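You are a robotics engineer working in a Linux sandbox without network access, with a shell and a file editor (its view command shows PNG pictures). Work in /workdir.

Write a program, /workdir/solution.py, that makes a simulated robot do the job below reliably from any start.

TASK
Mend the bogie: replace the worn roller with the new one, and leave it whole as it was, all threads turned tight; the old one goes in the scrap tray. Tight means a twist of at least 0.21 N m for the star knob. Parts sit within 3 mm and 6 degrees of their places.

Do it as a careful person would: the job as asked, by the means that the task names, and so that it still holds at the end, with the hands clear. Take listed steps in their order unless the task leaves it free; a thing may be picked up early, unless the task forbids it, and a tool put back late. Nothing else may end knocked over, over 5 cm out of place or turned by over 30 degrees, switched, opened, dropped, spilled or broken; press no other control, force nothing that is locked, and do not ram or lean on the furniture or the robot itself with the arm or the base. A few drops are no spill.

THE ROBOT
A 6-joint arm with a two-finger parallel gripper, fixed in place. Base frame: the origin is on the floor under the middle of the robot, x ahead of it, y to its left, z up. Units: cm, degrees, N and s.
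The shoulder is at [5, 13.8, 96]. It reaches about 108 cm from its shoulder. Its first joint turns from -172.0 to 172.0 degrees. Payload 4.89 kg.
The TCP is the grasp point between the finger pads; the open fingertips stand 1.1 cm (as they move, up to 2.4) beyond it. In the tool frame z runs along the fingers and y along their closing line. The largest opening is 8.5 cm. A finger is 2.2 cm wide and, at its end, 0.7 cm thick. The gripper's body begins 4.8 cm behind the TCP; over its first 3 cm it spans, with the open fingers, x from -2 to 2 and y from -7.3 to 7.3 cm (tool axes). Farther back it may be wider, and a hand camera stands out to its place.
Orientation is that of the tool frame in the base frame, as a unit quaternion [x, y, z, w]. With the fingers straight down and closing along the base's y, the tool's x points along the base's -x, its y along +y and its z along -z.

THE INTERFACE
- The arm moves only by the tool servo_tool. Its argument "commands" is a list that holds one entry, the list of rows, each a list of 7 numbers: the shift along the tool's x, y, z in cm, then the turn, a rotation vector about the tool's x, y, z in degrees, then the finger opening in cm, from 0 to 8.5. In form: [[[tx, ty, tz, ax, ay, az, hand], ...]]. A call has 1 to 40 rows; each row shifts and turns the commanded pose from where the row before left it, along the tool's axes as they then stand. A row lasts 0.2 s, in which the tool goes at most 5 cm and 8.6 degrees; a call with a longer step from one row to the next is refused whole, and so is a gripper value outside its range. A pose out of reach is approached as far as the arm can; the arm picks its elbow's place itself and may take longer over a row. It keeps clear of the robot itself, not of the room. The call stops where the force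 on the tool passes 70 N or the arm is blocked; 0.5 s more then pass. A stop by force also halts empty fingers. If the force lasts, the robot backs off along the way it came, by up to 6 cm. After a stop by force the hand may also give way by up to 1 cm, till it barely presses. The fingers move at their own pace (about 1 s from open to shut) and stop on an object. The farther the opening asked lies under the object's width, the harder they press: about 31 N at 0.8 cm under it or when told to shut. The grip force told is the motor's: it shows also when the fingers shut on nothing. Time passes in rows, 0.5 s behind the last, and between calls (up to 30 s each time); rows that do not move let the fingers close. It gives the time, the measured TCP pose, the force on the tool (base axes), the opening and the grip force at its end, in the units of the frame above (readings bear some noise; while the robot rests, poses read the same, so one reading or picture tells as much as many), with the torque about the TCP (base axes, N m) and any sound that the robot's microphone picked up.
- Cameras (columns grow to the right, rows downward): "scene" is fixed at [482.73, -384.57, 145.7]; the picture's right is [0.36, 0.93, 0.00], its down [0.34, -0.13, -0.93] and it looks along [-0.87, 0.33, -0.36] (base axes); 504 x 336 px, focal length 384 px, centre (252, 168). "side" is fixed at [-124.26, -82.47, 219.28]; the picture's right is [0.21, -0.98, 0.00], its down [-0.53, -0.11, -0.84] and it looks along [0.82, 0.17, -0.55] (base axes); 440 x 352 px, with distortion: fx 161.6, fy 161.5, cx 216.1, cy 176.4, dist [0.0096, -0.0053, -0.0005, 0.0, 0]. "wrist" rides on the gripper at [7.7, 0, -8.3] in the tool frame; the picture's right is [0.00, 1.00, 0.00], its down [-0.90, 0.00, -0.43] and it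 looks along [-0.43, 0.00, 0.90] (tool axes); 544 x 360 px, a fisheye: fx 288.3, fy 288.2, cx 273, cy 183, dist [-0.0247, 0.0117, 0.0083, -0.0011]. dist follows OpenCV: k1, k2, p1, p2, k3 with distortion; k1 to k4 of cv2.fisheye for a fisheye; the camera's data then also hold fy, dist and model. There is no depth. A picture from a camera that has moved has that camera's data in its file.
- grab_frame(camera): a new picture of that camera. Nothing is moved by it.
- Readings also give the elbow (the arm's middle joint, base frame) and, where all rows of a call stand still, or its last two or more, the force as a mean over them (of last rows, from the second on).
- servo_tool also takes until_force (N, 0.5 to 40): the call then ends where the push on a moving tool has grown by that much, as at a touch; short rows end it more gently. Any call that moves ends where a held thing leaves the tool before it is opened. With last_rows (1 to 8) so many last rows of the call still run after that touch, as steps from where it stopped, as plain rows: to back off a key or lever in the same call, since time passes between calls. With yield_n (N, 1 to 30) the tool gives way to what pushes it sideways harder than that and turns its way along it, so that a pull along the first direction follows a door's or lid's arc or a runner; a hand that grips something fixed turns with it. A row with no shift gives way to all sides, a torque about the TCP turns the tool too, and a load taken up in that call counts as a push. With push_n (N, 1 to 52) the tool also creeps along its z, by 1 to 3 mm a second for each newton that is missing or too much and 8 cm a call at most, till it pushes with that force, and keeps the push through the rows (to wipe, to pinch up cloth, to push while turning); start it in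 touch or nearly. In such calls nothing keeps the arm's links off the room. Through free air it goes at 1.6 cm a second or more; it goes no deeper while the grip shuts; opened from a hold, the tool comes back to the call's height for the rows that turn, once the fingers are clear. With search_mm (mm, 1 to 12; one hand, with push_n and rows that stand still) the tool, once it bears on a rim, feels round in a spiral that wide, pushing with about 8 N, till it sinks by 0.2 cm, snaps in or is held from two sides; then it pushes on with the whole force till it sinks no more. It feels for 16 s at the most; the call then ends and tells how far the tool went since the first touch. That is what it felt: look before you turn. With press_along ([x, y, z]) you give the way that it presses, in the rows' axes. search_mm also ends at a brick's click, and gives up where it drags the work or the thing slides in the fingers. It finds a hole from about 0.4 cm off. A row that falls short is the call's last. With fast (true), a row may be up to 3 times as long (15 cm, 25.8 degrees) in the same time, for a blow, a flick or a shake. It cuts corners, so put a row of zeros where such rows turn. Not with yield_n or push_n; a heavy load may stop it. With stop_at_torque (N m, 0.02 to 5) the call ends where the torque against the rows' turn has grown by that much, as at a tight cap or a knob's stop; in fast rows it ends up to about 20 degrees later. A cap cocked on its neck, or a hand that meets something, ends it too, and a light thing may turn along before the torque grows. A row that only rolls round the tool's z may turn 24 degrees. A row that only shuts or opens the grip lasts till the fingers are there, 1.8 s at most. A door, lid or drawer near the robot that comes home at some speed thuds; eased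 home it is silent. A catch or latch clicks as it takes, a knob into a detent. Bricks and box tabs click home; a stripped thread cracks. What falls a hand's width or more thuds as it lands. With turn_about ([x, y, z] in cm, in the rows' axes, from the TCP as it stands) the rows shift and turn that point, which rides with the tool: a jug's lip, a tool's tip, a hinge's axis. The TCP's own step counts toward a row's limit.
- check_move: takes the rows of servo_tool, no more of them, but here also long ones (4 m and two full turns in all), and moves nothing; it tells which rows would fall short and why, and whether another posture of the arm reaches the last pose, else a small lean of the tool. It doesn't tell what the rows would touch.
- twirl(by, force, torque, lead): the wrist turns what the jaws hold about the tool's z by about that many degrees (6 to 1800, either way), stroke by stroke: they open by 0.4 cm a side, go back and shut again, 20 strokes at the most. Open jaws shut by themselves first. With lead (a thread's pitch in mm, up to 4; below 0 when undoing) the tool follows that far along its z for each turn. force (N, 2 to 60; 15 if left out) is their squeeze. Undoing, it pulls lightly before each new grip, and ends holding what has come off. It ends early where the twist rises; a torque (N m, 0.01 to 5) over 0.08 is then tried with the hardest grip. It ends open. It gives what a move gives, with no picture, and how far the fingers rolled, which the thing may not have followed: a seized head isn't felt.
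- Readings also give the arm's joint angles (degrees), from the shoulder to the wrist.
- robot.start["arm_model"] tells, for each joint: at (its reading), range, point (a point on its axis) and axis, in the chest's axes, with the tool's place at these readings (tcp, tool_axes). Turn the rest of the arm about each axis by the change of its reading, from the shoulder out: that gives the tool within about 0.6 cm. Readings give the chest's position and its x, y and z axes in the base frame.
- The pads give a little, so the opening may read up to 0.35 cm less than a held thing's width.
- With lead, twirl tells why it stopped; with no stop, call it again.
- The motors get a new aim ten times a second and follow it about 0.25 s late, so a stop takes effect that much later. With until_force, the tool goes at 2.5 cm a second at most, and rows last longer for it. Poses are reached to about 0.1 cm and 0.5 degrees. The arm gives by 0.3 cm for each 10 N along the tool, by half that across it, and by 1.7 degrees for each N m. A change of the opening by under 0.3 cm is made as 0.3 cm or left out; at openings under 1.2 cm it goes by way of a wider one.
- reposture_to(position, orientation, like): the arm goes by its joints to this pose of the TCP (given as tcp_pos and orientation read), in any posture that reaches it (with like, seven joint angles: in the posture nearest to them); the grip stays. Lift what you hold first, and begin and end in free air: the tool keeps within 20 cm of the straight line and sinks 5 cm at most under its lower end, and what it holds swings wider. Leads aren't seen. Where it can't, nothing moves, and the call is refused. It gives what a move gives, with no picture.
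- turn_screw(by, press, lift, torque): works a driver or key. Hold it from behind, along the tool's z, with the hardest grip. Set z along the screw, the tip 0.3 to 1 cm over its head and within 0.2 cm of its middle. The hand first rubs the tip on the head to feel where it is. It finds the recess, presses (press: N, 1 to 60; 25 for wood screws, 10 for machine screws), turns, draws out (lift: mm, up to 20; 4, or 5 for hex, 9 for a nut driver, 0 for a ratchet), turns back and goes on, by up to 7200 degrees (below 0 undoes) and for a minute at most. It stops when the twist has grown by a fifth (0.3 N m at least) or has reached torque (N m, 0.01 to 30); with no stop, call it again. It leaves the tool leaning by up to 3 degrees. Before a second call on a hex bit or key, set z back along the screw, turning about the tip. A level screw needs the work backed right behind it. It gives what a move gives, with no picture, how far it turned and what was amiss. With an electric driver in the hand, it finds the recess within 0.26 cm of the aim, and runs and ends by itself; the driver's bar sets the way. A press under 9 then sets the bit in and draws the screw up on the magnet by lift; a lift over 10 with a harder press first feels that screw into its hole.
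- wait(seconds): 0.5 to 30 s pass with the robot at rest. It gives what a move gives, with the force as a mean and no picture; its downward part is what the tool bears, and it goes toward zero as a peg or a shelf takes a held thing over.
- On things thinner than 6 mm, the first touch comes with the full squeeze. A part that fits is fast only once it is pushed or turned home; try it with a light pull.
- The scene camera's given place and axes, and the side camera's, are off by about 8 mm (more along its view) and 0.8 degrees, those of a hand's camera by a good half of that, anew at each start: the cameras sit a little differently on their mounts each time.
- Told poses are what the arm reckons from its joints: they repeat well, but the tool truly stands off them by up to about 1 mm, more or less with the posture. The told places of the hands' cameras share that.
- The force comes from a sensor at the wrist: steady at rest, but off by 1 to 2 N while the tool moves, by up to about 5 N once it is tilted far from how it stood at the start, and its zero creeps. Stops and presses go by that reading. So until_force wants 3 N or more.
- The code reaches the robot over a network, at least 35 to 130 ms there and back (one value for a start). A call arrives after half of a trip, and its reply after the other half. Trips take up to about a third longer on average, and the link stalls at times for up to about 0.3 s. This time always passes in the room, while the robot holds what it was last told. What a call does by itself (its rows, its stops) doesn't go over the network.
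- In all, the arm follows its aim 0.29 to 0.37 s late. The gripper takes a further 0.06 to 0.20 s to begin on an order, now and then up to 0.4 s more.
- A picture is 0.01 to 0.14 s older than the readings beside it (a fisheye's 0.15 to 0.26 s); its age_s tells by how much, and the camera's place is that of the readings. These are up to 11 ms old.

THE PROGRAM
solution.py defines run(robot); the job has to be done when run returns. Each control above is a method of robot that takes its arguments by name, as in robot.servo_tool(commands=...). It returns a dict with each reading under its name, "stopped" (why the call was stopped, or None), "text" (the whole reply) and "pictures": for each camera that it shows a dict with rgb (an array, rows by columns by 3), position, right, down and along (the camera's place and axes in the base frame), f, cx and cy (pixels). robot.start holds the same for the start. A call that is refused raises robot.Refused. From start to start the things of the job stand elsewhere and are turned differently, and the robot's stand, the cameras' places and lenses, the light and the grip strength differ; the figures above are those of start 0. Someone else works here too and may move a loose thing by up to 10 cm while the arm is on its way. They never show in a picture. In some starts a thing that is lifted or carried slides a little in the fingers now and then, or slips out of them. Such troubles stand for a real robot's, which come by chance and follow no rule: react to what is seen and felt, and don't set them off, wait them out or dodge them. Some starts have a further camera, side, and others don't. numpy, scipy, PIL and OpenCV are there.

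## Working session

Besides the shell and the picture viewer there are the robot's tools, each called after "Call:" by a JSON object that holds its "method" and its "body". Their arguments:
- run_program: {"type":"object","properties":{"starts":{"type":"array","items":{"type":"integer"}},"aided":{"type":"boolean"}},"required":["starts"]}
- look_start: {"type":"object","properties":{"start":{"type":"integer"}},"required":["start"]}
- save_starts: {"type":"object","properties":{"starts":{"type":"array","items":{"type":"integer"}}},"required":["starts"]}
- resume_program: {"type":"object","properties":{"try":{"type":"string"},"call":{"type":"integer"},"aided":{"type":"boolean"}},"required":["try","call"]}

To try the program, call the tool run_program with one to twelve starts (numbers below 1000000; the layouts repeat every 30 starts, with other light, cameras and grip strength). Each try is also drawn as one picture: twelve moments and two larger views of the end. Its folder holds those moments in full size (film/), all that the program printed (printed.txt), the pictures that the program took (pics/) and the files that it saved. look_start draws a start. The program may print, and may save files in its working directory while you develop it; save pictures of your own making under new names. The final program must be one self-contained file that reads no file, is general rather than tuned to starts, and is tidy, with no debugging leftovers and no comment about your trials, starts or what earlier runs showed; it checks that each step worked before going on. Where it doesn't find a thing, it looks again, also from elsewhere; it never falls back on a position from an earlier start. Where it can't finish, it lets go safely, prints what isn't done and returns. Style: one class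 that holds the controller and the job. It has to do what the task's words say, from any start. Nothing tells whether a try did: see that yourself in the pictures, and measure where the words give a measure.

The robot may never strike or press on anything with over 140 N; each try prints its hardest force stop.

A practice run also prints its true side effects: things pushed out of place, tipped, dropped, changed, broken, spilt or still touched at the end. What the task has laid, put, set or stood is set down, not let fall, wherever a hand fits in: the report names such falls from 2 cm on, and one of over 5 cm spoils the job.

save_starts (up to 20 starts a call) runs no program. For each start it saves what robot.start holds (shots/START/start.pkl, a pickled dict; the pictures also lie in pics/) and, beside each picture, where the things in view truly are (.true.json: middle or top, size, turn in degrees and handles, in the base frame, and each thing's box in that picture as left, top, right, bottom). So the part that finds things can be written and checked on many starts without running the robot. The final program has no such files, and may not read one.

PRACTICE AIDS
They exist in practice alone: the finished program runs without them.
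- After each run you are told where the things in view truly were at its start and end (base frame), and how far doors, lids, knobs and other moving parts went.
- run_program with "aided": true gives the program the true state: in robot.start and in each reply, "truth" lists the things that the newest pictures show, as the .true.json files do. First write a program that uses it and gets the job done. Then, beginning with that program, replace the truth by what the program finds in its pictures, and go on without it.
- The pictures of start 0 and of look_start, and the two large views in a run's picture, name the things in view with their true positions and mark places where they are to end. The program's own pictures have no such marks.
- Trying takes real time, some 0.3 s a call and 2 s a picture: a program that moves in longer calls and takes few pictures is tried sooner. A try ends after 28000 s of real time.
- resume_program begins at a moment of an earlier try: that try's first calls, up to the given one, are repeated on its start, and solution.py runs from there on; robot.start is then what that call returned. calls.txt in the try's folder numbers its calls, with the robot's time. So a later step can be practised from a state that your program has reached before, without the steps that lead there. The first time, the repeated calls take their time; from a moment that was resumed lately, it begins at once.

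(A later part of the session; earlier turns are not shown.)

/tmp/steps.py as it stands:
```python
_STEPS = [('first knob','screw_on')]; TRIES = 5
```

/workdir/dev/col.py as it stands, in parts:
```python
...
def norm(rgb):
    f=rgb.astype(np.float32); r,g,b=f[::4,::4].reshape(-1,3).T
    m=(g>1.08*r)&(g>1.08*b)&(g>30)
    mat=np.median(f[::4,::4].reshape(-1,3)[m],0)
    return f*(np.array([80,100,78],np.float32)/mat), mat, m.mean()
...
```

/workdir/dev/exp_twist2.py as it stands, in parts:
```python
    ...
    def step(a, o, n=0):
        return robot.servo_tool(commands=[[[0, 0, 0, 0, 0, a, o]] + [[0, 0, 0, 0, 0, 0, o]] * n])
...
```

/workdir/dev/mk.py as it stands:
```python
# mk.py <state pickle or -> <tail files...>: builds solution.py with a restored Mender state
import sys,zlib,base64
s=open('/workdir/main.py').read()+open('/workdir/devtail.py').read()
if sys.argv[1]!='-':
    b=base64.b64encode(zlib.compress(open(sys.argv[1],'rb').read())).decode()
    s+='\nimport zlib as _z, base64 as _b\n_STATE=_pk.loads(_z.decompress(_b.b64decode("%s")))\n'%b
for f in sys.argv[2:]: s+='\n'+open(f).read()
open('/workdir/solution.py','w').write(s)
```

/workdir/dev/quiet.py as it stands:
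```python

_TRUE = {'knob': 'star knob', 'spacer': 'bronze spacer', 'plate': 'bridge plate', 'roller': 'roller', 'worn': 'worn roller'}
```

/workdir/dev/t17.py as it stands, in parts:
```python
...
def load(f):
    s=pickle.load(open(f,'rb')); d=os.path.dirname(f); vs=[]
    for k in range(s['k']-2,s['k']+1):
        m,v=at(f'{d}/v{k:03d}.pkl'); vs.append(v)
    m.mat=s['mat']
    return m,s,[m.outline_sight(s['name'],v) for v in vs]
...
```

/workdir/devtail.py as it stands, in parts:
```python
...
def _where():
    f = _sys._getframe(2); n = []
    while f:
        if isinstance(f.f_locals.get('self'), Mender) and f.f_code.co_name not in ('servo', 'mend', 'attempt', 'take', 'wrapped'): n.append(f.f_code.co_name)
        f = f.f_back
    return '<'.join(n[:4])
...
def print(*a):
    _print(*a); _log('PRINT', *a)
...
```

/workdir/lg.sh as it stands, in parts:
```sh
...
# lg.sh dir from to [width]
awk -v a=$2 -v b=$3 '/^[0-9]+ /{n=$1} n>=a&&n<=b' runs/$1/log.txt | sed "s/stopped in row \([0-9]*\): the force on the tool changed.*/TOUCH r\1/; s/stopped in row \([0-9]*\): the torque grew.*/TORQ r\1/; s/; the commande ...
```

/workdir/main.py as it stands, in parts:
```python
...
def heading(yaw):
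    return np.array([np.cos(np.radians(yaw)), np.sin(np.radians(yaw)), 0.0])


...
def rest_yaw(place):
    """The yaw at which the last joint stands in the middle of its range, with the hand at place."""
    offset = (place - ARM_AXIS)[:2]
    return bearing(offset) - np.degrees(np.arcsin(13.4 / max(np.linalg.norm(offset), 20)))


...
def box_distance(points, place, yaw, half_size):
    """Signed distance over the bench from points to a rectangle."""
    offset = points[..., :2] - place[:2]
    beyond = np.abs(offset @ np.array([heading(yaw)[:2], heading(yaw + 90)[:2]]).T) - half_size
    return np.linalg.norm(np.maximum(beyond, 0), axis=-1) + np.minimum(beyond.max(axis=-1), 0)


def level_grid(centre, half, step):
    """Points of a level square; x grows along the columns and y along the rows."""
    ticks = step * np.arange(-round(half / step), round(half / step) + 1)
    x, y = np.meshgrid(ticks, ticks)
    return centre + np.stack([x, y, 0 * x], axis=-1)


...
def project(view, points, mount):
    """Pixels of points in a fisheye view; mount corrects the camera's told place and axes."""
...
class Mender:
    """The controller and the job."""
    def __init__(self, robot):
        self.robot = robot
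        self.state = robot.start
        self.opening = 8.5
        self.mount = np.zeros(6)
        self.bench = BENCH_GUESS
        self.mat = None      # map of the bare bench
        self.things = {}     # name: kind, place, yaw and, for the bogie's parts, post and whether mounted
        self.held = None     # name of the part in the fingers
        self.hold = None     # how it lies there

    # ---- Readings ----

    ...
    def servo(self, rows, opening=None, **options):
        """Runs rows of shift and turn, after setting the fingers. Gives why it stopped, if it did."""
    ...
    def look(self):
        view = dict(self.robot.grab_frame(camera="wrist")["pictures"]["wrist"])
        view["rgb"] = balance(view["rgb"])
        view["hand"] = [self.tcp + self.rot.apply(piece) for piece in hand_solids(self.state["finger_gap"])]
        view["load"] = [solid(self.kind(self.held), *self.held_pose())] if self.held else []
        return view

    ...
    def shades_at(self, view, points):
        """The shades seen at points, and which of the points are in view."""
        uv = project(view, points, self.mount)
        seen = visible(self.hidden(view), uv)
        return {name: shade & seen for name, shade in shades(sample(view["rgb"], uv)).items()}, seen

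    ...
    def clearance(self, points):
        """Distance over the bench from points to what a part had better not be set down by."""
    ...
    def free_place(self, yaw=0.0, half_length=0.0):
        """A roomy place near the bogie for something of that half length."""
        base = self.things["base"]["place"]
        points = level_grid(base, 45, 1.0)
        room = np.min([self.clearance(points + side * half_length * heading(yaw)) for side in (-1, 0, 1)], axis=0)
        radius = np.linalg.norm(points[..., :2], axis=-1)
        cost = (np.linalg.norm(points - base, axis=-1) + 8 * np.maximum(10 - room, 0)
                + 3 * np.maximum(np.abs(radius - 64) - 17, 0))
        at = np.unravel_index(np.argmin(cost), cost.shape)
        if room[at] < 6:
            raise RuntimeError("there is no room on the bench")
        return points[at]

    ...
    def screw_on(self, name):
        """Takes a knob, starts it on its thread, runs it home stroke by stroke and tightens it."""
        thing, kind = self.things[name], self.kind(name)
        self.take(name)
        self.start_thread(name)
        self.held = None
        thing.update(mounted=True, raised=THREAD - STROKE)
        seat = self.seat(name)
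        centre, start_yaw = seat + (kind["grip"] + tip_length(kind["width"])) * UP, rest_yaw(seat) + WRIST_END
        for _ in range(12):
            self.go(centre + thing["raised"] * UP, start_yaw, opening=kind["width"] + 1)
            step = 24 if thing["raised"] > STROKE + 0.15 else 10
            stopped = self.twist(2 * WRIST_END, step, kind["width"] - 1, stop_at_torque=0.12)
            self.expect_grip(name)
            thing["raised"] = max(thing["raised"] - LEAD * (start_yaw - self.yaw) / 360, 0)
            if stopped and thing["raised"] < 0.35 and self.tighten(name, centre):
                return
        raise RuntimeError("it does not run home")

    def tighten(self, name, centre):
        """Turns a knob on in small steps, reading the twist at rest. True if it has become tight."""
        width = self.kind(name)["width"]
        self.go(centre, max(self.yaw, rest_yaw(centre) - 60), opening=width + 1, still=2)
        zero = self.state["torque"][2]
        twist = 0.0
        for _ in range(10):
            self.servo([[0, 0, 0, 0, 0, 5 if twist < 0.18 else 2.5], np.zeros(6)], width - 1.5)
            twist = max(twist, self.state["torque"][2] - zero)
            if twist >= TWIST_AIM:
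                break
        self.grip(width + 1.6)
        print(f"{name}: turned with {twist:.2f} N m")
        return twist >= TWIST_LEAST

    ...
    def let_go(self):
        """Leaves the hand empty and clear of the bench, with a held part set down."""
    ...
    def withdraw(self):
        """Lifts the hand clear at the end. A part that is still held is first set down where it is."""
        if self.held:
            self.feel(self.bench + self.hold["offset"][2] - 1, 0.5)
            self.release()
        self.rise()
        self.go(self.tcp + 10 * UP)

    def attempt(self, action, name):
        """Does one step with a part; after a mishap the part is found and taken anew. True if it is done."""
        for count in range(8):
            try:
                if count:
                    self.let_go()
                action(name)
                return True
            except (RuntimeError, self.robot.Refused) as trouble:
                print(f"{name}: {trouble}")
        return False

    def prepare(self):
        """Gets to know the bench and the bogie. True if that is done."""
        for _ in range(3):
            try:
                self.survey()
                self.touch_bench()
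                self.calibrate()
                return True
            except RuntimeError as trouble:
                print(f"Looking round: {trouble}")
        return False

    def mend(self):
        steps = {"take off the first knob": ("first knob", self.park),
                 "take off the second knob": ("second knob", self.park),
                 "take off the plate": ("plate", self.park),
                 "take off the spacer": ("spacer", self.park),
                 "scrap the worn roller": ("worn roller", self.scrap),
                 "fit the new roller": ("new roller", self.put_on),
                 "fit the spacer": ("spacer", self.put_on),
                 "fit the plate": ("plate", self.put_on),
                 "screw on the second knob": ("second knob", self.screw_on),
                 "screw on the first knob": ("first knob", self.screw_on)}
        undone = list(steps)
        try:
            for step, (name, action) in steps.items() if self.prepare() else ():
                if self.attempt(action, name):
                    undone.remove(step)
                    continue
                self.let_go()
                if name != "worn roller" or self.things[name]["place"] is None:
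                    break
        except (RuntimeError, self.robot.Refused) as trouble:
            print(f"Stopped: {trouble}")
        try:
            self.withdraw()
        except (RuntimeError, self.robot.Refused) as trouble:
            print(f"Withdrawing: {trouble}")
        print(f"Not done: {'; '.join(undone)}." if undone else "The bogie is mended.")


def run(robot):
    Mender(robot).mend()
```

View /workdir/pics/m.png

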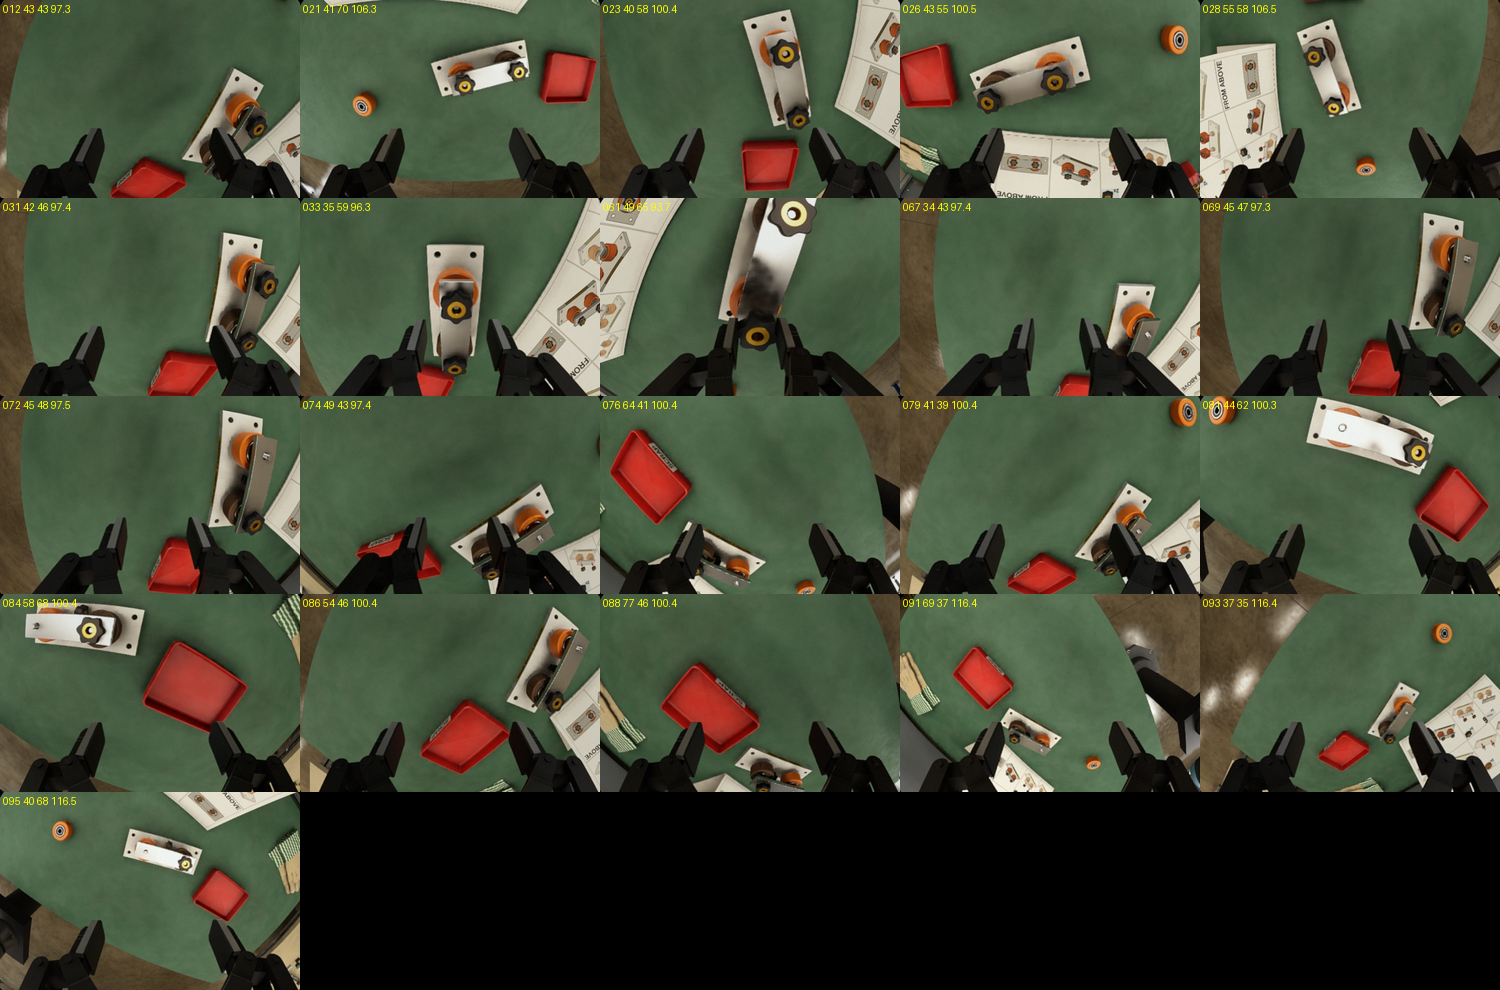

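```bash
cd /workdir && python3 - <<'EOF'
from PIL import Image
c = [('072', (370, 20, 520, 260)), ('086', (360, 10, 544, 230)), ('084', (30, 0, 280, 120)), ('095', (210, 50, 380, 160))]
m = Image.new('RGB', (1400, 720))
x = 0
for k, (n, b) in enumerate(c):
    t = Image.open(f'runs/038_start600021/pics/{n}_wrist.png').convert('RGB').crop(b)
    if k < 2:
        t = t.resize((int(t.width * 700 / t.height * 0.85), 595), Image.LANCZOS); m.paste(t, (x, 0)); x += t.width
    else:
        t = t.resize((520, int(t.height * 520 / t.width)), Image.LANCZOS); m.paste(t, (x, (k - 2) * 260))
m.save('pics/m.png')
EOF
ls runs/038_start600021/pics | grep wrist.png | cut -c1-3 | tr '\n' ' '; sed -n 60,68p runs/038_start600021/calls.txt
```

```text
000 003 006 008 012 021 023 026 028 031 033 061 067 069 072 074 076 079 081 084 086 088 091 093 095 098 100 102 105 107 109 112 114 116 119 121 123 126 128 130 133 141 143 145 147 150 152 154 156 158 160 163 165 167 169 172 174 176 178 180 183 185 187 189 191 194 196 204 206 208 210 213 215 217 219 221 223 226 228 230 232 234 236 239 241 243 245 247 249 252 259 261 263 265 268 270 272 274 276 278 281 283 285 287 289 291 293 296 298 300 302 304 306 314 316 318 320 322 324 327 329 331 333 335 337 339 342 344 346 348 350 352 354 356 358 361 368 370 372 374 376 378 380 383 385 387 389 391 393 395 397 399 401 403 406 408 410 412 414 421 423 425 428 430 432 434 436 438 440 442 444 446 449 451 453 455 457 459 461 463 465 467 469 471 474 60 131.8 s grab_frame
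61 134.0 s servo_tool
62 134.2 s grab_frame
63 145.8 s servo_tool
64 145.9 s grab_frame
65 148.2 s servo_tool
66 148.4 s grab_frame
67 150.7 s servo_tool
68 150.8 s grab_frame
```

View /workdir/pics/m.png

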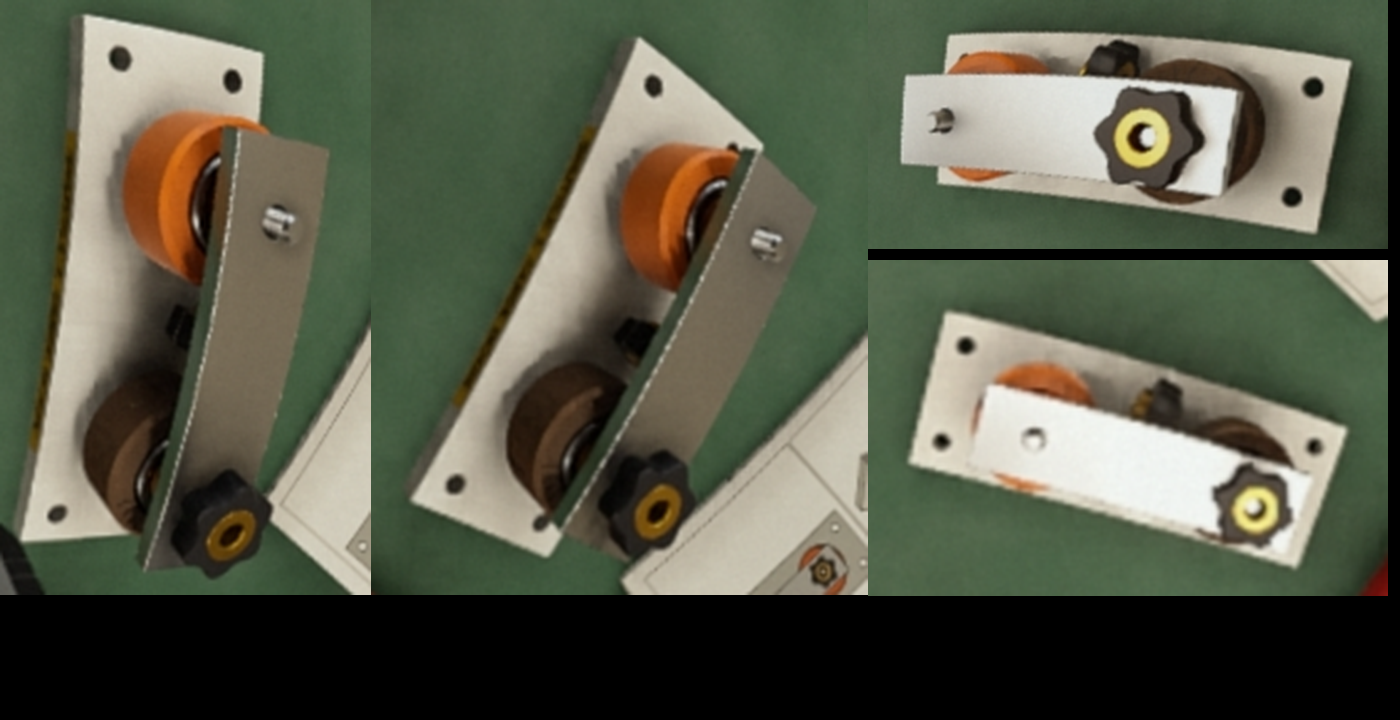

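```bash
cd /workdir && python3 - <<'EOF'
s = open('main.py').read()
def rep(a, b, n=1):
    global s
    assert s.count(a) == n, (s.count(a), a)
    s = s.replace(a, b)

rep('''        self.hold = None     # how it lies there
''', '''        self.hold = None     # how it lies there
        self.done = {}       # name: the step that was last completed with that part
''')
rep('''            if stopped and thing["raised"] < 0.35 and self.tighten(name, centre):
                return
''', '''            if stopped and thing["raised"] < 0.35 and self.tighten(name, centre):
                return thing.update(raised=0.0, astray=False)
''')
rep('''        for _ in range(10):
            self.servo([[0, 0, 0, 0, 0, 5 if''', '''        for _ in range(16):
            self.servo([[0, 0, 0, 0, 0, 5 if''')

a = s.index('    def attempt(self, action, name):')
b = s.index('    def prepare(self):')
s = s[:a] + '''    def attempt(self, step, name):
        """Does one step with a part; after a mishap the part is found and taken anew. True if it is done."""
        if self.done.get(name) == step:
            return True
        self.done[name] = None
        for count in range(8):
            try:
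                if count:
                    self.let_go()
                step(name)
                self.done[name] = step
                return True
            except (RuntimeError, self.robot.Refused) as trouble:
                print(f"{name}: {trouble}")
        self.let_go()
        return False

    def take_apart(self, steps):
        """Takes parts off in their order. False if one does not come off.

        One that is lost on the way is sought again when the others, which may hide it, are off too."""
        return all(self.attempt(step, name) or self.things[name]["place"] is not None for step, name in 2 * steps)

    def put_together(self, steps):
        """Fits parts in their order. False if one does not go on."""
        return all(self.attempt(step, name) for step, name in steps)

''' + s[b:]

a = s.index('    def mend(self):')
b = s.index('def run(robot):')
s = s[:a] + '''    def mend(self):
        uncover = [(self.park, "first knob"), (self.park, "second knob"), (self.park, "plate")]
        remove = [(self.park, "spacer"), (self.scrap, "worn roller")]
        refit = [(self.put_on, "new roller"), (self.put_on, "spacer"), (self.put_on, "plate"),
                 (self.screw_on, "second knob"), (self.screw_on, "first knob")]
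        try:
            if self.prepare() and self.take_apart(uncover + remove) and not self.put_together(refit):
                if self.done.get("plate") == self.put_on and self.take_apart(uncover):    # a knob may lie under it
                    self.put_together(refit)
        except (RuntimeError, self.robot.Refused) as trouble:
            print(f"Stopped: {trouble}")
        try:
            self.withdraw()
        except (RuntimeError, self.robot.Refused) as trouble:
            print(f"Withdrawing: {trouble}")
        undone = [f"{step.__name__.replace('_', ' ')} the {name}" for step, name in remove[-1:] + refit
                  if self.done.get(name) != step]
        print(f"Not done: {'; '.join(undone)}." if undone else "The bogie is mended.")


''' + s[b:]
open('main.py', 'w').write(s)
EOF
sed -i "s/('servo', 'mend', 'attempt', 'take', 'wrapped')/('servo', 'mend', 'attempt', 'take', 'wrapped', 'take_apart', 'put_together', '<genexpr>', 'track_down')/" devtail.py
awk 'length > 120 {print FILENAME": "FNR": "length}' main.py; cat main.py devtail.py dev/quiet.py dev/collect.py > solution.py; python3 -c "import ast;ast.parse(open('/workdir/solution.py').read())"
```

```text
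(no output)
```

Call:
{"method": "run_program", "body": {"starts": [600021,900022], "aided": true}}

```text
start 600021: the program ran to its end; ended at 710 s after 301 calls; force stops 0; side effects: none; picture: runs/039_start600021/film.png
truly, at the start (base frame, cm): bogie base middle [47.1, 62.6, 78.1], turned 18.0 degrees; roller middle [42.7, 61.2, 77.8], turned 18.0 degrees; roller middle [19.4, 53.5, 75.5], turned -72.0 degrees; bridge plate middle [47.1, 62.6, 80.9], turned 18.0 degrees; star knob middle [42.7, 61.2, 82.1], turned 18.0 degrees; star knob middle [51.4, 64.0, 82.1], turned 18.0 degrees; worn roller middle [51.4, 64.0, 77.8], turned 18.0 degrees; scrap top [70.0, 62.2, 74.4], turned 3.0 degrees; leaflet middle [33.4, 86.1, 87.3], turned -5.0 degrees
truly, at the end (base frame, cm): bogie base middle [47.1, 62.7, 78.1], turned 18.0 degrees; roller middle [42.7, 61.2, 77.8], turned 18.0 degrees; roller middle [51.5, 64.1, 77.8], turned 84.0 degrees; bridge plate middle [47.1, 62.6, 80.9], turned 18.0 degrees; star knob middle [42.8, 61.2, 82.1], turned 117.0 degrees; star knob middle [51.5, 64.1, 82.1], turned -109.0 degrees; worn roller middle [68.7, 61.2, 75.9], turned -90.0 degrees; scrap top [70.0, 62.2, 74.4], turned 3.0 degrees; leaflet middle [33.4, 86.1, 87.3], turned -5.0 degrees; scrap tray middle [70.0, 62.2, 75.6], turned 3.0 degrees
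second knob: it slipped out of the fingers
first knob: it slipped out of the fingers
first knob: the fingers did not close on it
   s55 0.62 e0.1 t2/180 z0.8
   roll_over 255
first knob: it was upside down
The bogie is mended.
sim 710.1 real 1329

start 900022: the program ran to its end; ended at 581 s after 254 calls; force stops 0; side effects: none; picture: runs/039_start900022/film.png
truly, at the start (base frame, cm): bogie base middle [43.3, 73.8, 78.1], turned -39.0 degrees; roller middle [39.7, 76.7, 77.8], turned -39.0 degrees; roller middle [46.9, 48.0, 75.5], turned -82.0 degrees; bridge plate middle [43.3, 73.8, 80.9], turned -39.0 degrees; star knob middle [39.7, 76.7, 82.1], turned -39.0 degrees; star knob middle [46.9, 70.8, 82.1], turned -39.0 degrees; worn roller middle [46.9, 70.8, 77.8], turned -39.0 degrees
truly, at the end (base frame, cm): bogie base middle [43.0, 73.6, 78.1], turned -40.0 degrees; roller middle [39.5, 76.5, 77.8], turned -40.0 degrees; roller middle [46.5, 70.6, 77.8], turned 16.0 degrees; bridge plate middle [42.9, 73.6, 80.9], turned -39.0 degrees; star knob middle [39.4, 76.5, 82.1], turned -86.0 degrees; star knob middle [46.5, 70.6, 82.1], turned 178.0 degrees; worn roller middle [68.5, 65.8, 75.9], turned -94.0 degrees; scrap top [70.0, 67.2, 74.4], turned 3.0 degrees; leaflet middle [45.1, 98.9, 87.3], turned 0.0 degrees; scrap tray middle [70.0, 67.2, 75.6], turned 3.0 degrees
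second knob: it slipped out of the fingers
spacer: it slipped out of the fingers
The bogie is mended.
sim 581.3 real 1176
```

```bash
cd /workdir && cat res.sh dev/res.py; sed -n 44,58p runs/038_start600021/calls.txt | tr '\n' ';'; echo; grep -n "PIC" runs/039_start600021/log.txt | sed -n 8,13p; grep -E " tighten<|go<tighten" runs/039_start900022/log.txt | sed -E 's/.*(j6 [^ ]+).*(Tz [^ ]+) (gap [^ ]+).*/\1 \2 \3/' | tr '\n' ';'; echo; tail -22 runs/038_start900022/calls.txt | tr '\n' ';'
```

```text
#!/bin/bash
# res.sh run state "[(name, action), ...]" [tries]
echo "_STEPS = $3; TRIES = ${4:-4}" > /tmp/steps.py
python3 dev/mk.py runs/$1/state$(printf %03d $2).pkl dev/inject.py dev/collect.py dev/res.py /tmp/steps.py


def run(robot):
    p = _Inject(robot); p.first = 99; m = Mender(p); p.m = m; m.__dict__.update(_STATE); m.part_with(); t0 = _time.time()
    m.let_go()
    try:
        for name, action in _STEPS: _print(name, m.attempt(getattr(m, action), name))
    except SystemExit: _print('gave up')
    except Exception: _print(_tb.format_exc()[-600:])
    _print('sim', m.state['time'], 'real %.0f' % (_time.time() - t0))
44 112.0 s servo_tool;45 112.2 s grab_frame;46 114.1 s servo_tool;47 115.4 s servo_tool;48 116.4 s servo_tool;49 119.1 s servo_tool;50 119.2 s grab_frame;51 121.7 s servo_tool;52 121.8 s grab_frame;53 123.6 s servo_tool;54 123.8 s grab_frame;55 126.0 s servo_tool;56 126.1 s grab_frame;57 129.0 s servo_tool;58 129.4 s grab_frame;
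40:22 PIC v008 look<calibrate<prepare
46:24 PIC v009 look<over_free_place<park
49:26 PIC v010 look<hover<unscrew<park
70:45 PIC v011 look<note_hold<unscrew<park
80:52 PIC v012 look<locate<park
85:54 PIC v013 look<over_free_place<park
j6 23.8 Tz 0.0 gap 4.28;j6 28.5 Tz 0.18 gap 3.16;j6 30.8 Tz 0.26 gap 3.16;j6 33.4 Tz 0.16 gap 3.16;j6 35.7 Tz 0.22 gap 3.16;j6 38.3 Tz 0.34 gap 3.16;j6 24.4 Tz -0.01 gap 4.36;j6 29.1 Tz 0.19 gap 3.16;j6 31.5 Tz 0.23 gap 3.16;j6 33.8 Tz 0.26 gap 3.16;j6 36.5 Tz 0.29 gap 3.16;j6 38.5 Tz 0.42 gap 3.16;
234 529.0 s servo_tool;235 534.1 s servo_tool;236 538.1 s servo_tool;237 542.3 s servo_tool;238 546.3 s servo_tool;239 556.2 s servo_tool;240 561.0 s servo_tool;241 566.2 s servo_tool;242 567.8 s servo_tool;243 569.6 s servo_tool;244 570.6 s servo_tool;245 571.7 s servo_tool;246 572.7 s servo_tool;247 573.7 s servo_tool;248 574.7 s servo_tool;249 575.7 s servo_tool;250 576.7 s servo_tool;251 577.7 s servo_tool;252 578.7 s servo_tool;253 580.0 s servo_tool;254 581.0 s servo_tool;255 582.0 s servo_tool;
```

```bash
cd /workdir && cat dev/mk.py; python3 - <<'EOF'
import pickle, base64, zlib
me = pickle.load(open('runs/039_start600021/v011.pkl', 'rb'))['me']
me['mat'] = pickle.load(open('runs/039_start600021/mat.pkl', 'rb'))
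print({k: (v if k in ('held', 'opening') else type(v)) for k, v in me.items()}, me['things']['first knob'])
me.update(held=None, opening=2.3)
me['things']['first knob'].update(mounted=False, astray=False, place=__import__('numpy').array([43.0, 52.0, me['bench']]))
blob = base64.b64encode(zlib.compress(pickle.dumps(me))).decode()
src = ''.join(open(f).read() for f in ('main.py', 'devtail.py', 'dev/quiet.py', 'dev/collect.py')) + f'''
import base64 as _b, zlib as _z
def _prepare(self):
    self.__dict__.update(_pk.loads(_z.decompress(_b.b64decode("{blob}")))); self.let_go(); return True
Mender.prepare = _prepare
'''
open('solution.py', 'w').write(src)
EOF
```

```text
# mk.py <state pickle or -> <tail files...>: builds solution.py with a restored Mender state
import sys,zlib,base64
s=open('/workdir/main.py').read()+open('/workdir/devtail.py').read()
if sys.argv[1]!='-':
    b=base64.b64encode(zlib.compress(open(sys.argv[1],'rb').read())).decode()
    s+='\nimport zlib as _z, base64 as _b\n_STATE=_pk.loads(_z.decompress(_b.b64decode("%s")))\n'%b
for f in sys.argv[2:]: s+='\n'+open(f).read()
open('/workdir/solution.py','w').write(s)
{'opening': 2.3, 'mount': <class 'numpy.ndarray'>, 'bench': <class 'numpy.float64'>, 'things': <class 'dict'>, 'held': None, 'hold': <class 'NoneType'>, 'mat': <class 'numpy.ndarray'>} {'kind': 'knob', 'place': None, 'yaw': 0.0, 'post': -1, 'end': -1, 'mounted': False, 'astray': False, 'raised': 0.8}
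```

Call:
{"method": "resume_program", "body": {"try": "038_start600021", "call": 46, "aided": true}}

```text
start 600021: the program ran to its end; ended at 2204 s after 823 calls; force stops 0; side effects: none; picture: runs/040_start600021/film.png
truly, at the start (base frame, cm): bogie base middle [47.1, 62.6, 78.1], turned 18.0 degrees; roller middle [42.7, 61.2, 77.8], turned 18.0 degrees; roller middle [19.4, 53.5, 75.5], turned -72.0 degrees; bridge plate middle [47.1, 62.6, 80.9], turned 18.0 degrees; star knob middle [42.7, 61.2, 82.1], turned 18.0 degrees; star knob middle [51.4, 64.0, 82.1], turned 18.0 degrees; worn roller middle [51.4, 64.0, 77.8], turned 18.0 degrees; scrap top [70.0, 62.2, 74.4], turned 3.0 degrees; leaflet middle [33.4, 86.1, 87.3], turned -5.0 degrees
truly, at the end (base frame, cm): bogie base middle [47.1, 62.6, 78.1], turned 18.0 degrees; roller middle [42.7, 61.2, 77.8], turned 18.0 degrees; roller middle [51.5, 64.0, 77.8], turned 94.0 degrees; bridge plate middle [47.1, 62.6, 80.9], turned 18.0 degrees; star knob middle [42.7, 61.2, 82.1], turned -153.0 degrees; star knob middle [51.5, 64.0, 82.1], turned -110.0 degrees; worn roller middle [68.8, 60.8, 75.9], turned -90.0 degrees; scrap top [70.0, 62.2, 74.4], turned 3.0 degrees; leaflet middle [33.4, 86.1, 87.3], turned -5.0 degrees; scrap tray middle [70.0, 62.2, 75.6], turned 3.0 degrees
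   s25 0.34 e6.3 t70/90 z2.8
first knob: the fingers did not close on it
   s51 0.37 e6.1 t68/90 z2.8
   rescue 109
   drag 114
first knob: the fingers met something on the way down
   s71 0.33 e6.2 t70/90 z2.8
first knob: the fingers did not close on it
   s97 0.35 e6.5 t71/90 z2.8
first knob: the fingers did not close on it
   s123 0.31 e6.1 t71/90 z2.8
first knob: the fingers did not close on it
   s146 0.30 e8.5 t83/90 z2.8
first knob: the fingers did not close on it
   s169 0.31 e6.5 t63/90 z2.8
first knob: the fingers did not close on it
   s195 0.32 e6.3 t71/90 z2.8
first knob: the fingers did not close on it
   s216 0.54 e0.1 t89/90 z2.8
   rescue 521
   roll_over 530
first knob: the fingers did not close on it
   s231 0.51 e0.4 t88/90 z1.6
   rescue 564
first knob: there is no room on the bench
   s240 0.52 e0.1 t89/90 z1.6
   rescue 583
first knob: there is no room on the bench
   s247 0.53 e0.0 t88/90 z1.6
   rescue 598
first knob: there is no room on the bench
   s254 0.53 e0.1 t88/90 z1.6
   rescue 613
first knob: there is no room on the bench
   s261 0.53 e0.5 t87/90 z1.6
   rescue 628
first knob: there is no room on the bench
   s268 0.52 e0.1 t87/90 z1.6
   rescue 643
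first knob: there is no room on the bench
   s275 0.53 e0.4 t88/90 z1.6
   rescue 658
first knob: there is no room on the bench
   s296 0.53 e0.1 t87/90 z1.6
   rescue 742
   roll_over 749
   s300 0.73 e0.1 t2/180 z0.8
   roll_over 776
first knob: it was upside down
The bogie is mended.
sim 2203.7 real 3764
```

```bash
cd /workdir && cat > dev/t21.py <<'EOF'
import sys, glob, pickle, re, numpy as np
sys.path.insert(0, '/workdir')
import main as M
class R: start = {}
seen = {}
for d in sorted(glob.glob('runs/0*_start*'), reverse=True):
    lay = int(d.split('start')[1]) % 30
    if lay in seen or not glob.glob(d + '/mat.pkl') or not glob.glob(d + '/log.txt'): continue
    v = re.findall(r'PIC (v\d+) look<find<scrap', open(d + '/log.txt').read())
    if not v: continue
    m = M.Mender(R); m.__dict__.update(pickle.load(open(f'{d}/{v[0]}.pkl', 'rb'))['me']); m.mat = pickle.load(open(d + '/mat.pkl', 'rb'))
    seen[lay] = m
pickle.dump({k: {a: b for a, b in m.__dict__.items() if a != 'robot'} for k, m in seen.items()}, open('dev/crowded.pkl', 'wb'))
for lay, m in sorted(seen.items()):
    base = m.things['base']['place']; pts = M.level_grid(base, 45, 1.0); radius = np.linalg.norm(pts[..., :2], axis=-1)
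    out = []
    for off in (90, 70, 110, 50, 130):
        yaw = M.rest_yaw(base) + off
        room = np.min([m.clearance(pts + s * 16 * M.heading(yaw)) for s in np.linspace(-1, 1, 9)], axis=0)
        out.append('%4.1f' % room[np.abs(radius - 64) < 22].max())
    print(lay, *out, end=' | ' if lay % 3 != 2 else '\n')
EOF
python3 dev/t21.py; grep -n "over_free_place<turning" runs/040_start600021/log.txt | grep -v PIC | cut -c1-110 | head -12
```

```text
0 14.9 15.4 14.1 16.0 13.3 | 1 12.2 13.5 11.9 11.8 13.0 | 2 17.6 17.5 17.8 14.4 16.6
3 13.1 11.3 14.6 10.3 16.2 | 4 12.7 11.6 14.3 11.1 14.5 | 5  9.7 10.6 12.4  9.9 13.4
6 12.3 11.6 14.4  9.5 12.8 | 7 10.5 12.3 11.0 11.0 12.3 | 8 12.4 11.5 11.7 11.0  9.9
9 12.7 11.8 14.6 12.6 15.2 | 10 12.8 11.9 14.2 12.2 14.3 | 11 12.9 12.3 11.8 12.4 11.3
12 10.0 11.0 12.5  9.2 12.6 | 13 12.8 11.8 14.4 14.3 14.4 | 14 11.8 10.3 11.2  9.9 13.9
15 13.3 15.0 12.5 16.7 13.1 | 16 17.3 16.5 16.6 16.5 14.9 | 17 13.0 15.4 13.2 14.6 14.8
18 12.4 10.5 11.9 10.6 11.8 | 19 11.0 12.1 12.8 11.2 15.0 | 20 12.5 11.8 10.0 12.2 10.1
21  9.6 11.4 11.3 10.5 12.4 | 22 16.6 16.0 14.9 16.0 14.4 | 23 10.2 11.6  7.8 10.8  9.0
25 14.6 13.9 16.5 13.9 14.8 | 28 14.0 10.6 14.8  9.8 14.2 | 29 11.6  9.8 14.7 10.9 12.8
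181:110 t 408.1 go<travel<over_free_place<turning_place  p [41.29, 43.56, 89.22] tilt [0.2, 0.3] j6 -99.2 F [0
838:522 t 1505.2 go<travel<over_free_place<turning_place  p [34.3, 48.53, 89.03] tilt [0.1, 0.1] j6 -90.9 F [0
841:524 t 1507.4 go<travel<over_free_place<turning_place  p [19.24, 42.66, 89.06] tilt [-0.3, -0.0] j6 -80.7 F
903:565 t 1600.1 go<travel<over_free_place<turning_place  p [14.29, 43.49, 89.11] tilt [0.1, 0.1] j6 -74.9 F [
906:567 t 1604.0 go<travel<over_free_place<turning_place  p [69.33, 40.59, 88.98] tilt [-0.1, 0.0] j6 -114.2 F
1228:743 t 1992.0 go<travel<over_free_place<turning_place  p [34.22, 45.46, 88.99] tilt [-0.3, -0.1] j6 -92.6 
1275:775 t 2071.4 go<travel<over_free_place<turning_place  p [41.38, 43.57, 89.11] tilt [0.0, 0.0] j6 -99.7 F 
```

```bash
cd /workdir && grep -n "PIC.*over_free_place<turning" runs/040_start600021/log.txt | cut -c1-70; cat > dev/t22.py <<'EOF'
import sys, pickle, re, numpy as np, cv2
sys.path.insert(0, '/workdir')
import main as M
from scipy import ndimage
from PIL import Image
class R: start = {}
d = 'runs/040_start600021'
tiles = []
for v in re.findall(r'PIC (v\d+) look<over_free_place<turning', open(d + '/log.txt').read())[1:5]:
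    o = pickle.load(open(f'{d}/{v}.pkl', 'rb')); m = M.Mender(R); m.__dict__.update(o['me']); m.state = o['reading']
    class RR:
        def grab_frame(self, camera): return o
    m.robot = RR(); view = m.look(); yaw = m.yaw
    place = np.array([*(m.tcp + 3 * M.heading(yaw))[:2], m.bench]); pts = M.level_grid(place, 20, 0.25)
    shade, _ = m.shades_at(view, pts); strip = M.box_distance(pts, place, yaw, (16, 0)) < 4
    taken = ndimage.binary_opening(shade['thing'], iterations=2) & strip
    img = np.array(o['pictures']['wrist']['rgb']).copy()
    for mask, c in ((strip & ~ndimage.binary_erosion(strip), (0, 255, 255)), (taken, (255, 0, 255))):
        for u in M.project(view, pts[mask], m.mount): cv2.circle(img, (int(u[0]), int(u[1])), 0, c, 1)
    tiles.append(img)
Image.fromarray(np.vstack([np.hstack(tiles[:2]), np.hstack(tiles[2:4])])).save('pics/m.png')
EOF
python3 dev/t22.py
```

```text
182:111 PIC v052 look<over_free_place<turning_place<rescue
839:523 PIC v217 look<over_free_place<turning_place<rescue
842:525 PIC v218 look<over_free_place<turning_place<rescue
904:566 PIC v232 look<over_free_place<turning_place<rescue
907:568 PIC v233 look<over_free_place<turning_place<rescue
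1229:744 PIC v297 look<over_free_place<turning_place<rescue
1276:776 PIC v303 look<over_free_place<turning_place<start_thread
```

View /workdir/pics/m.png

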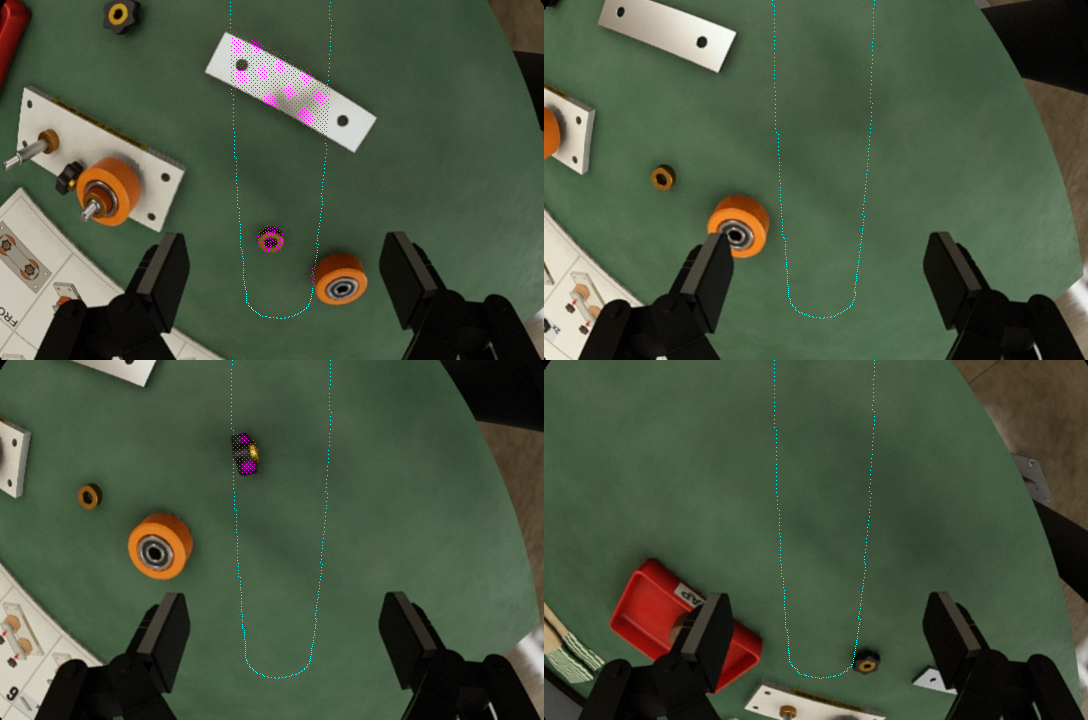

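```bash
cd /workdir && sed -n '835,868p' runs/040_start600021/log.txt | cut -c1-235 | sed -E 's/<rescue.*<retrieve//; s/stopped in row/STOP/' | cut -c1-190; echo ...; sed -n '1230,1246p' runs/040_start600021/log.txt | cut -c1-170
```

```text
521 PIC v216 look<sights_round<sights_round<search
      truth bogie base [47.1, 62.6, 78.1] y18 t0; bronze spacer [42.7, 61.2, 79.8] y18 t0; roller [42.7, 61.2, 77.8] y18 t0; bronze spacer [51.4, 64.0, 75.7] y18 t0; star knob [46.7, 64.4, 7
      pose first knob 0.54 [46.79, 64.39, 76.84] tilt 89
522 t 1505.2 go<travel<over_free_place<turning_place  p [34.3, 48.53, 89.03] tilt [0.1, 0.1] j6 -90.9 F [0.6, -0.2, 0.1] Tz 0.01 gap 8.52 gf 0.1  
523 PIC v217 look<over_free_place<turning_place<rescue
      truth bronze spacer [42.7, 61.2, 79.8] y18 t0; roller [42.7, 61.2, 77.8] y18 t0; bronze spacer [28.0, 55.5, 74.5] y16 t0; roller [19.4, 53.5, 75.5] y-72 t0; bridge plate [37.1, 44.6, 7
524 t 1507.4 go<travel<over_free_place<turning_place  p [19.24, 42.66, 89.06] tilt [-0.3, -0.0] j6 -80.7 F [0.9, 0.0, 0.2] Tz 0.0 gap 8.52 gf 0.0  
525 PIC v218 look<over_free_place<turning_place<rescue
      truth bronze spacer [28.0, 55.5, 74.5] y16 t0; roller [19.4, 53.5, 75.5] y-72 t0
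526 t 1510.7 go<travel  p [46.78, 64.44, 89.1] tilt [0.3, -0.0] j6 14.1 F [0.4, -0.3, 0.0] Tz 0.03 gap 8.52 gf 0.1  
527 t 1512.5 go<reach_for<reach_for_loose<rescue  p [46.71, 64.37, 89.12] tilt [0.3, -0.0] j6 14.0 F [0.6, 0.1, 0.0] Tz 0.0 gap 5.43 gf 0.0  
528 t 1518.0 feel<reach_for<reach_for_loose<rescue {'until_force': 5} p [46.84, 64.41, 77.84] tilt [0.3, -0.0] j6 14.0 F [1.0, 0.4, 0.8] Tz 0.0 gap 5.43 gf 0.0  
529 t 1519.5 grip<park  p [46.81, 64.43, 77.86] tilt [0.1, 0.0] j6 13.9 F [1.1, -0.1, 0.4] Tz 0.01 gap 3.33 gf 32.9  
530 t 1523.4 feel<draw_off {'until_force': 9} p [46.8, 64.43, 85.86] tilt [0.1, 0.0] j6 14.0 F [0.9, 0.3, -0.4] Tz 0.01 gap 3.33 gf 32.8  
531 t 1527.4 go<travel<lower<roll_over  p [20.06, 41.79, 80.45] tilt [-0.4, -0.1] j6 -83.0 F [0.4, 0.1, 0.2] Tz 0.01 gap 3.21 gf 32.4  
532 t 1529.3 feel<lower<roll_over<rescue {'until_force': 5} p [20.07, 41.82, 77.88] tilt [-0.4, -0.1] j6 -83.0 F [0.6, 0.3, 0.1] Tz 0.02 gap 3.21 gf 32.7  
533 t 1532.0 feel<lower<roll_over<rescue {'until_force': 4} p [20.07, 41.79, 76.69] tilt [-0.4, -0.1] j6 -83.0 F [1.4, 0.1, 1.1] Tz 0.01 gap 3.21 gf 33.2 STOP 10: the force on the tool chang
534 t 1534.0 go<roll_over  p [20.95, 40.96, 77.95] tilt [-23.6, 22.5] j6 -107.6 F [1.3, 0.4, -0.2] Tz 0.12 gap 4.29 gf 0.0  
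535 t 1535.3 feel<roll_over {'until_force': 4} p [20.96, 40.99, 77.62] tilt [-23.7, 22.4] j6 -107.7 F [0.6, 0.5, 0.2] Tz 0.11 gap 4.29 gf 0.1  
536 t 1536.6 grip<roll_over  p [20.96, 40.99, 77.63] tilt [-23.7, 22.4] j6 -107.7 F [0.8, 0.5, 0.1] Tz 0.11 gap 2.19 gf 0.1  
PRINT first knob: the fingers did not close on it
537 t 1538.0 grip<let_go  p [20.96, 40.99, 77.63] tilt [-23.7, 22.4] j6 -107.7 F [0.8, 0.5, 0.4] Tz 0.12 gap 3.69 gf 0.0  
538 t 1539.3 go<rise<let_go  p [20.94, 41.03, 89.05] tilt [0.1, 0.5] j6 -84.6 F [0.7, 0.1, 0.0] Tz 0.0 gap 3.69 gf 0.0  
539 t 1542.2 go<travel<over_free_place<park  p [57.3, 44.6, 88.99] tilt [0.1, -0.3] j6 11.7 F [0.6, 0.1, -0.1] Tz 0.01 gap 3.69 gf 0.0  
540 PIC v219 look<over_free_place<park
      truth star knob [52.2, 49.6, 74.8] y132 t0
541 t 1546.3 go<travel<locate<park  p [19.95, 41.77, 89.09] tilt [0.1, 0.0] j6 36.3 F [0.9, 0.6, 0.1] Tz 0.0 gap 5.01 gf 0.1  
542 PIC v220 look<locate<park
      truth bronze spacer [28.0, 55.5, 74.5] y16 t0; roller [19.4, 53.5, 75.5] y-72 t0; star knob [19.5, 42.1, 75.6] y-30 t90
      spot first knob 0.57 [19.651, 42.186, 74.047] 0
543 t 1548.3 go<travel<locate<park  p [20.07, 41.76, 89.07] tilt [0.1, 0.0] j6 35.7 F [0.7, 0.2, -0.1] Tz -0.01 gap 5.01 gf 0.0  
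544 PIC v221 look<locate<park
      truth bronze spacer [28.0, 55.5, 74.5] y16 t0; roller [19.4, 53.5, 75.5] y-72 t0; star knob [19.5, 42.1, 75.6] y-30 t90
      spot first knob 0.61 [19.551, 42.086, 74.047] 0
...
      truth star knob [19.5, 42.1, 75.6] y-30 t90
745 t 1994.5 go<travel<rescue<retrieve  p [19.6, 42.14, 89.08] tilt [0.0, 0.2] j6 -6.0 F [2.0, 0.2, 0.2] Tz 0.02 gap 8.52 gf 0.1  
746 t 1996.7 go<reach_for<reach_for_loose<rescue  p [19.48, 42.21, 89.1] tilt [0.0, 0.2] j6 -5.9 F [1.5, 0.1, 0.6] Tz 0.0 gap 5.04 gf 0.1  
747 t 2002.6 feel<reach_for<reach_for_loose<rescue {'until_force': 5} p [19.53, 42.16, 76.57] tilt [0.0, 0.2] j6 -6.0 F [1.5, -0.4, 0.8] Tz 0.03 gap 5.04 gf 0.1  
748 t 2004.2 grip<rescue<retrieve<screw_on  p [19.52, 42.16, 76.58] tilt [0.0, 0.2] j6 -6.0 F [1.5, 0.0, 1.3] Tz 0.02 gap 3.15 gf 32.6  
749 t 2008.7 feel<draw_off<rescue<retrieve {'until_force': 9} p [19.5, 42.14, 85.88] tilt [0.0, 0.2] j6 -6.0 F [1.6, -0.4, 0.6] Tz 0.01 gap 3.15 gf 32.5  
750 t 2011.6 go<travel<lower<roll_over  p [35.01, 44.83, 80.35] tilt [0.2, -0.1] j6 -93.9 F [1.5, 0.4, 0.4] Tz 0.02 gap 3.15 gf 32.3  
751 t 2013.3 feel<lower<roll_over<rescue {'until_force': 5} p [35.0, 44.8, 77.94] tilt [0.2, -0.1] j6 -93.9 F [1.5, 0.0, 0.8] Tz 0.03 gap 3.12 gf 32.9  
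752 t 2016.3 feel<lower<roll_over<rescue {'until_force': 4} p [35.01, 44.81, 76.57] tilt [0.2, -0.1] j6 -93.9 F [1.5, 0.1, 0.9] Tz 0.01 gap 3.12 gf 33.2 stopped in row 11
753 t 2018.3 go<roll_over<rescue<retrieve  p [35.99, 44.03, 78.07] tilt [-23.7, 22.6] j6 -114.1 F [0.9, 0.4, -0.3] Tz 0.13 gap 4.32 gf 0.0  
754 t 2019.8 feel<roll_over<rescue<retrieve {'until_force': 4} p [35.98, 44.03, 77.54] tilt [-23.8, 22.6] j6 -114.3 F [1.4, 0.3, 0.3] Tz 0.14 gap 4.32 gf 0.1  
755 t 2021.2 grip<roll_over<rescue<retrieve  p [35.98, 44.03, 77.54] tilt [-23.8, 22.6] j6 -114.3 F [1.6, 0.5, 0.7] Tz 0.16 gap 3.15 gf 27.9  
756 t 2023.9 go<roll_over<rescue<retrieve  p [33.61, 46.07, 78.4] tilt [33.9, -32.3] j6 -59.9 F [1.0, -1.1, 0.2] Tz 0.1 gap 3.15 gf 27.5  
757 t 2027.3 feel<roll_over<rescue<retrieve {'until_force': 4} p [33.64, 46.09, 76.25] tilt [34.0, -32.3] j6 -60.0 F [0.8, -1.1, 1.4] Tz 0.12 gap 3.15 gf 26.8 stopped in 
758 t 2028.6 grip<roll_over<rescue<retrieve  p [33.64, 46.09, 76.25] tilt [34.0, -32.3] j6 -60.0 F [0.9, -0.9, 1.0] Tz 0.09 gap 4.89 gf 0.0  
759 t 2030.4 go<rise<travel<sights_round  p [33.62, 46.17, 89.07] tilt [0.2, -0.1] j6 -91.7 F [1.1, -0.3, 0.1] Tz 0.01 gap 4.89 gf 0.1  
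760 t 2032.5 go<travel<sights_round<sights_round  p [41.38, 41.35, 92.0] tilt [-0.1, 0.1] j6 -116.8 F [1.2, 0.4, 0.7] Tz 0.0 gap 8.52 gf 0.0  
```

```bash
cd /workdir && python3 - <<'EOF'
s = open('main.py').read()
a = '''        room = np.min([self.clearance(points + side * half_length * heading(yaw)) for side in (-1, 0, 1)], axis=0)
'''
b = '''        stations = np.linspace(-half_length, half_length, 2 * int(half_length / 4) + 1)
        room = np.min([self.clearance(points + along * heading(yaw)) for along in stations], axis=0)
'''
assert s.count(a) == 1
open('main.py', 'w').write(s.replace(a, b))
EOF
cat > dev/t23.py <<'EOF'
import sys, pickle, numpy as np
sys.path.insert(0, '/workdir')
import main as M
class R: start = {}
for lay, st in sorted(pickle.load(open('dev/crowded.pkl', 'rb')).items()):
    m = M.Mender(R); m.__dict__.update(st); yaw = M.rest_yaw(m.things['base']['place']) + 90; out = []
    for k in range(2):
        try:
            p = m.free_place(yaw, 16)
            r = min(m.clearance((p + s * M.heading(yaw))[None])[0] for s in np.linspace(-16, 16, 33))
            out.append('%4.1f r%2.0f' % (r, np.linalg.norm(p[:2])))
            m.things['first knob'].update(place=p - 4 * M.heading(yaw), mounted=False)
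        except RuntimeError: out.append('  NONE  ')
    print('%2d' % lay, *out, end=' | ' if lay % 4 != 3 else '\n')
EOF
python3 dev/t23.py
```

```text
 0 10.3 r55 10.4 r64 |  1 10.0 r53 10.4 r72 |  2 10.2 r60 10.3 r56 |  3  9.3 r71 10.3 r64
 4 10.7 r61  8.8 r67 |  5  9.6 r63  9.6 r60 |  6 10.1 r58 10.1 r60 |  7 10.1 r69  6.1 r57
 8 10.0 r61  8.8 r52 |  9  9.7 r54 10.1 r65 | 10  9.4 r54 10.4 r56 | 11 10.4 r58  8.5 r68
12 10.0 r59  9.4 r69 | 13  9.9 r72  8.9 r50 | 14  9.7 r59  8.7 r80 | 15  8.1 r63 10.1 r82
16  9.8 r61 10.2 r51 | 17  9.9 r70  9.9 r57 | 18 10.1 r59   NONE   | 19  9.7 r52 10.4 r73
20 10.2 r59  6.6 r48 | 21  9.5 r58   NONE   | 22 10.0 r56  9.9 r74 | 23  9.7 r60  9.2 r68
25 10.3 r65  9.6 r50 | 28  9.8 r52 10.0 r63 | 29  9.9 r64  8.5 r54 | 
```

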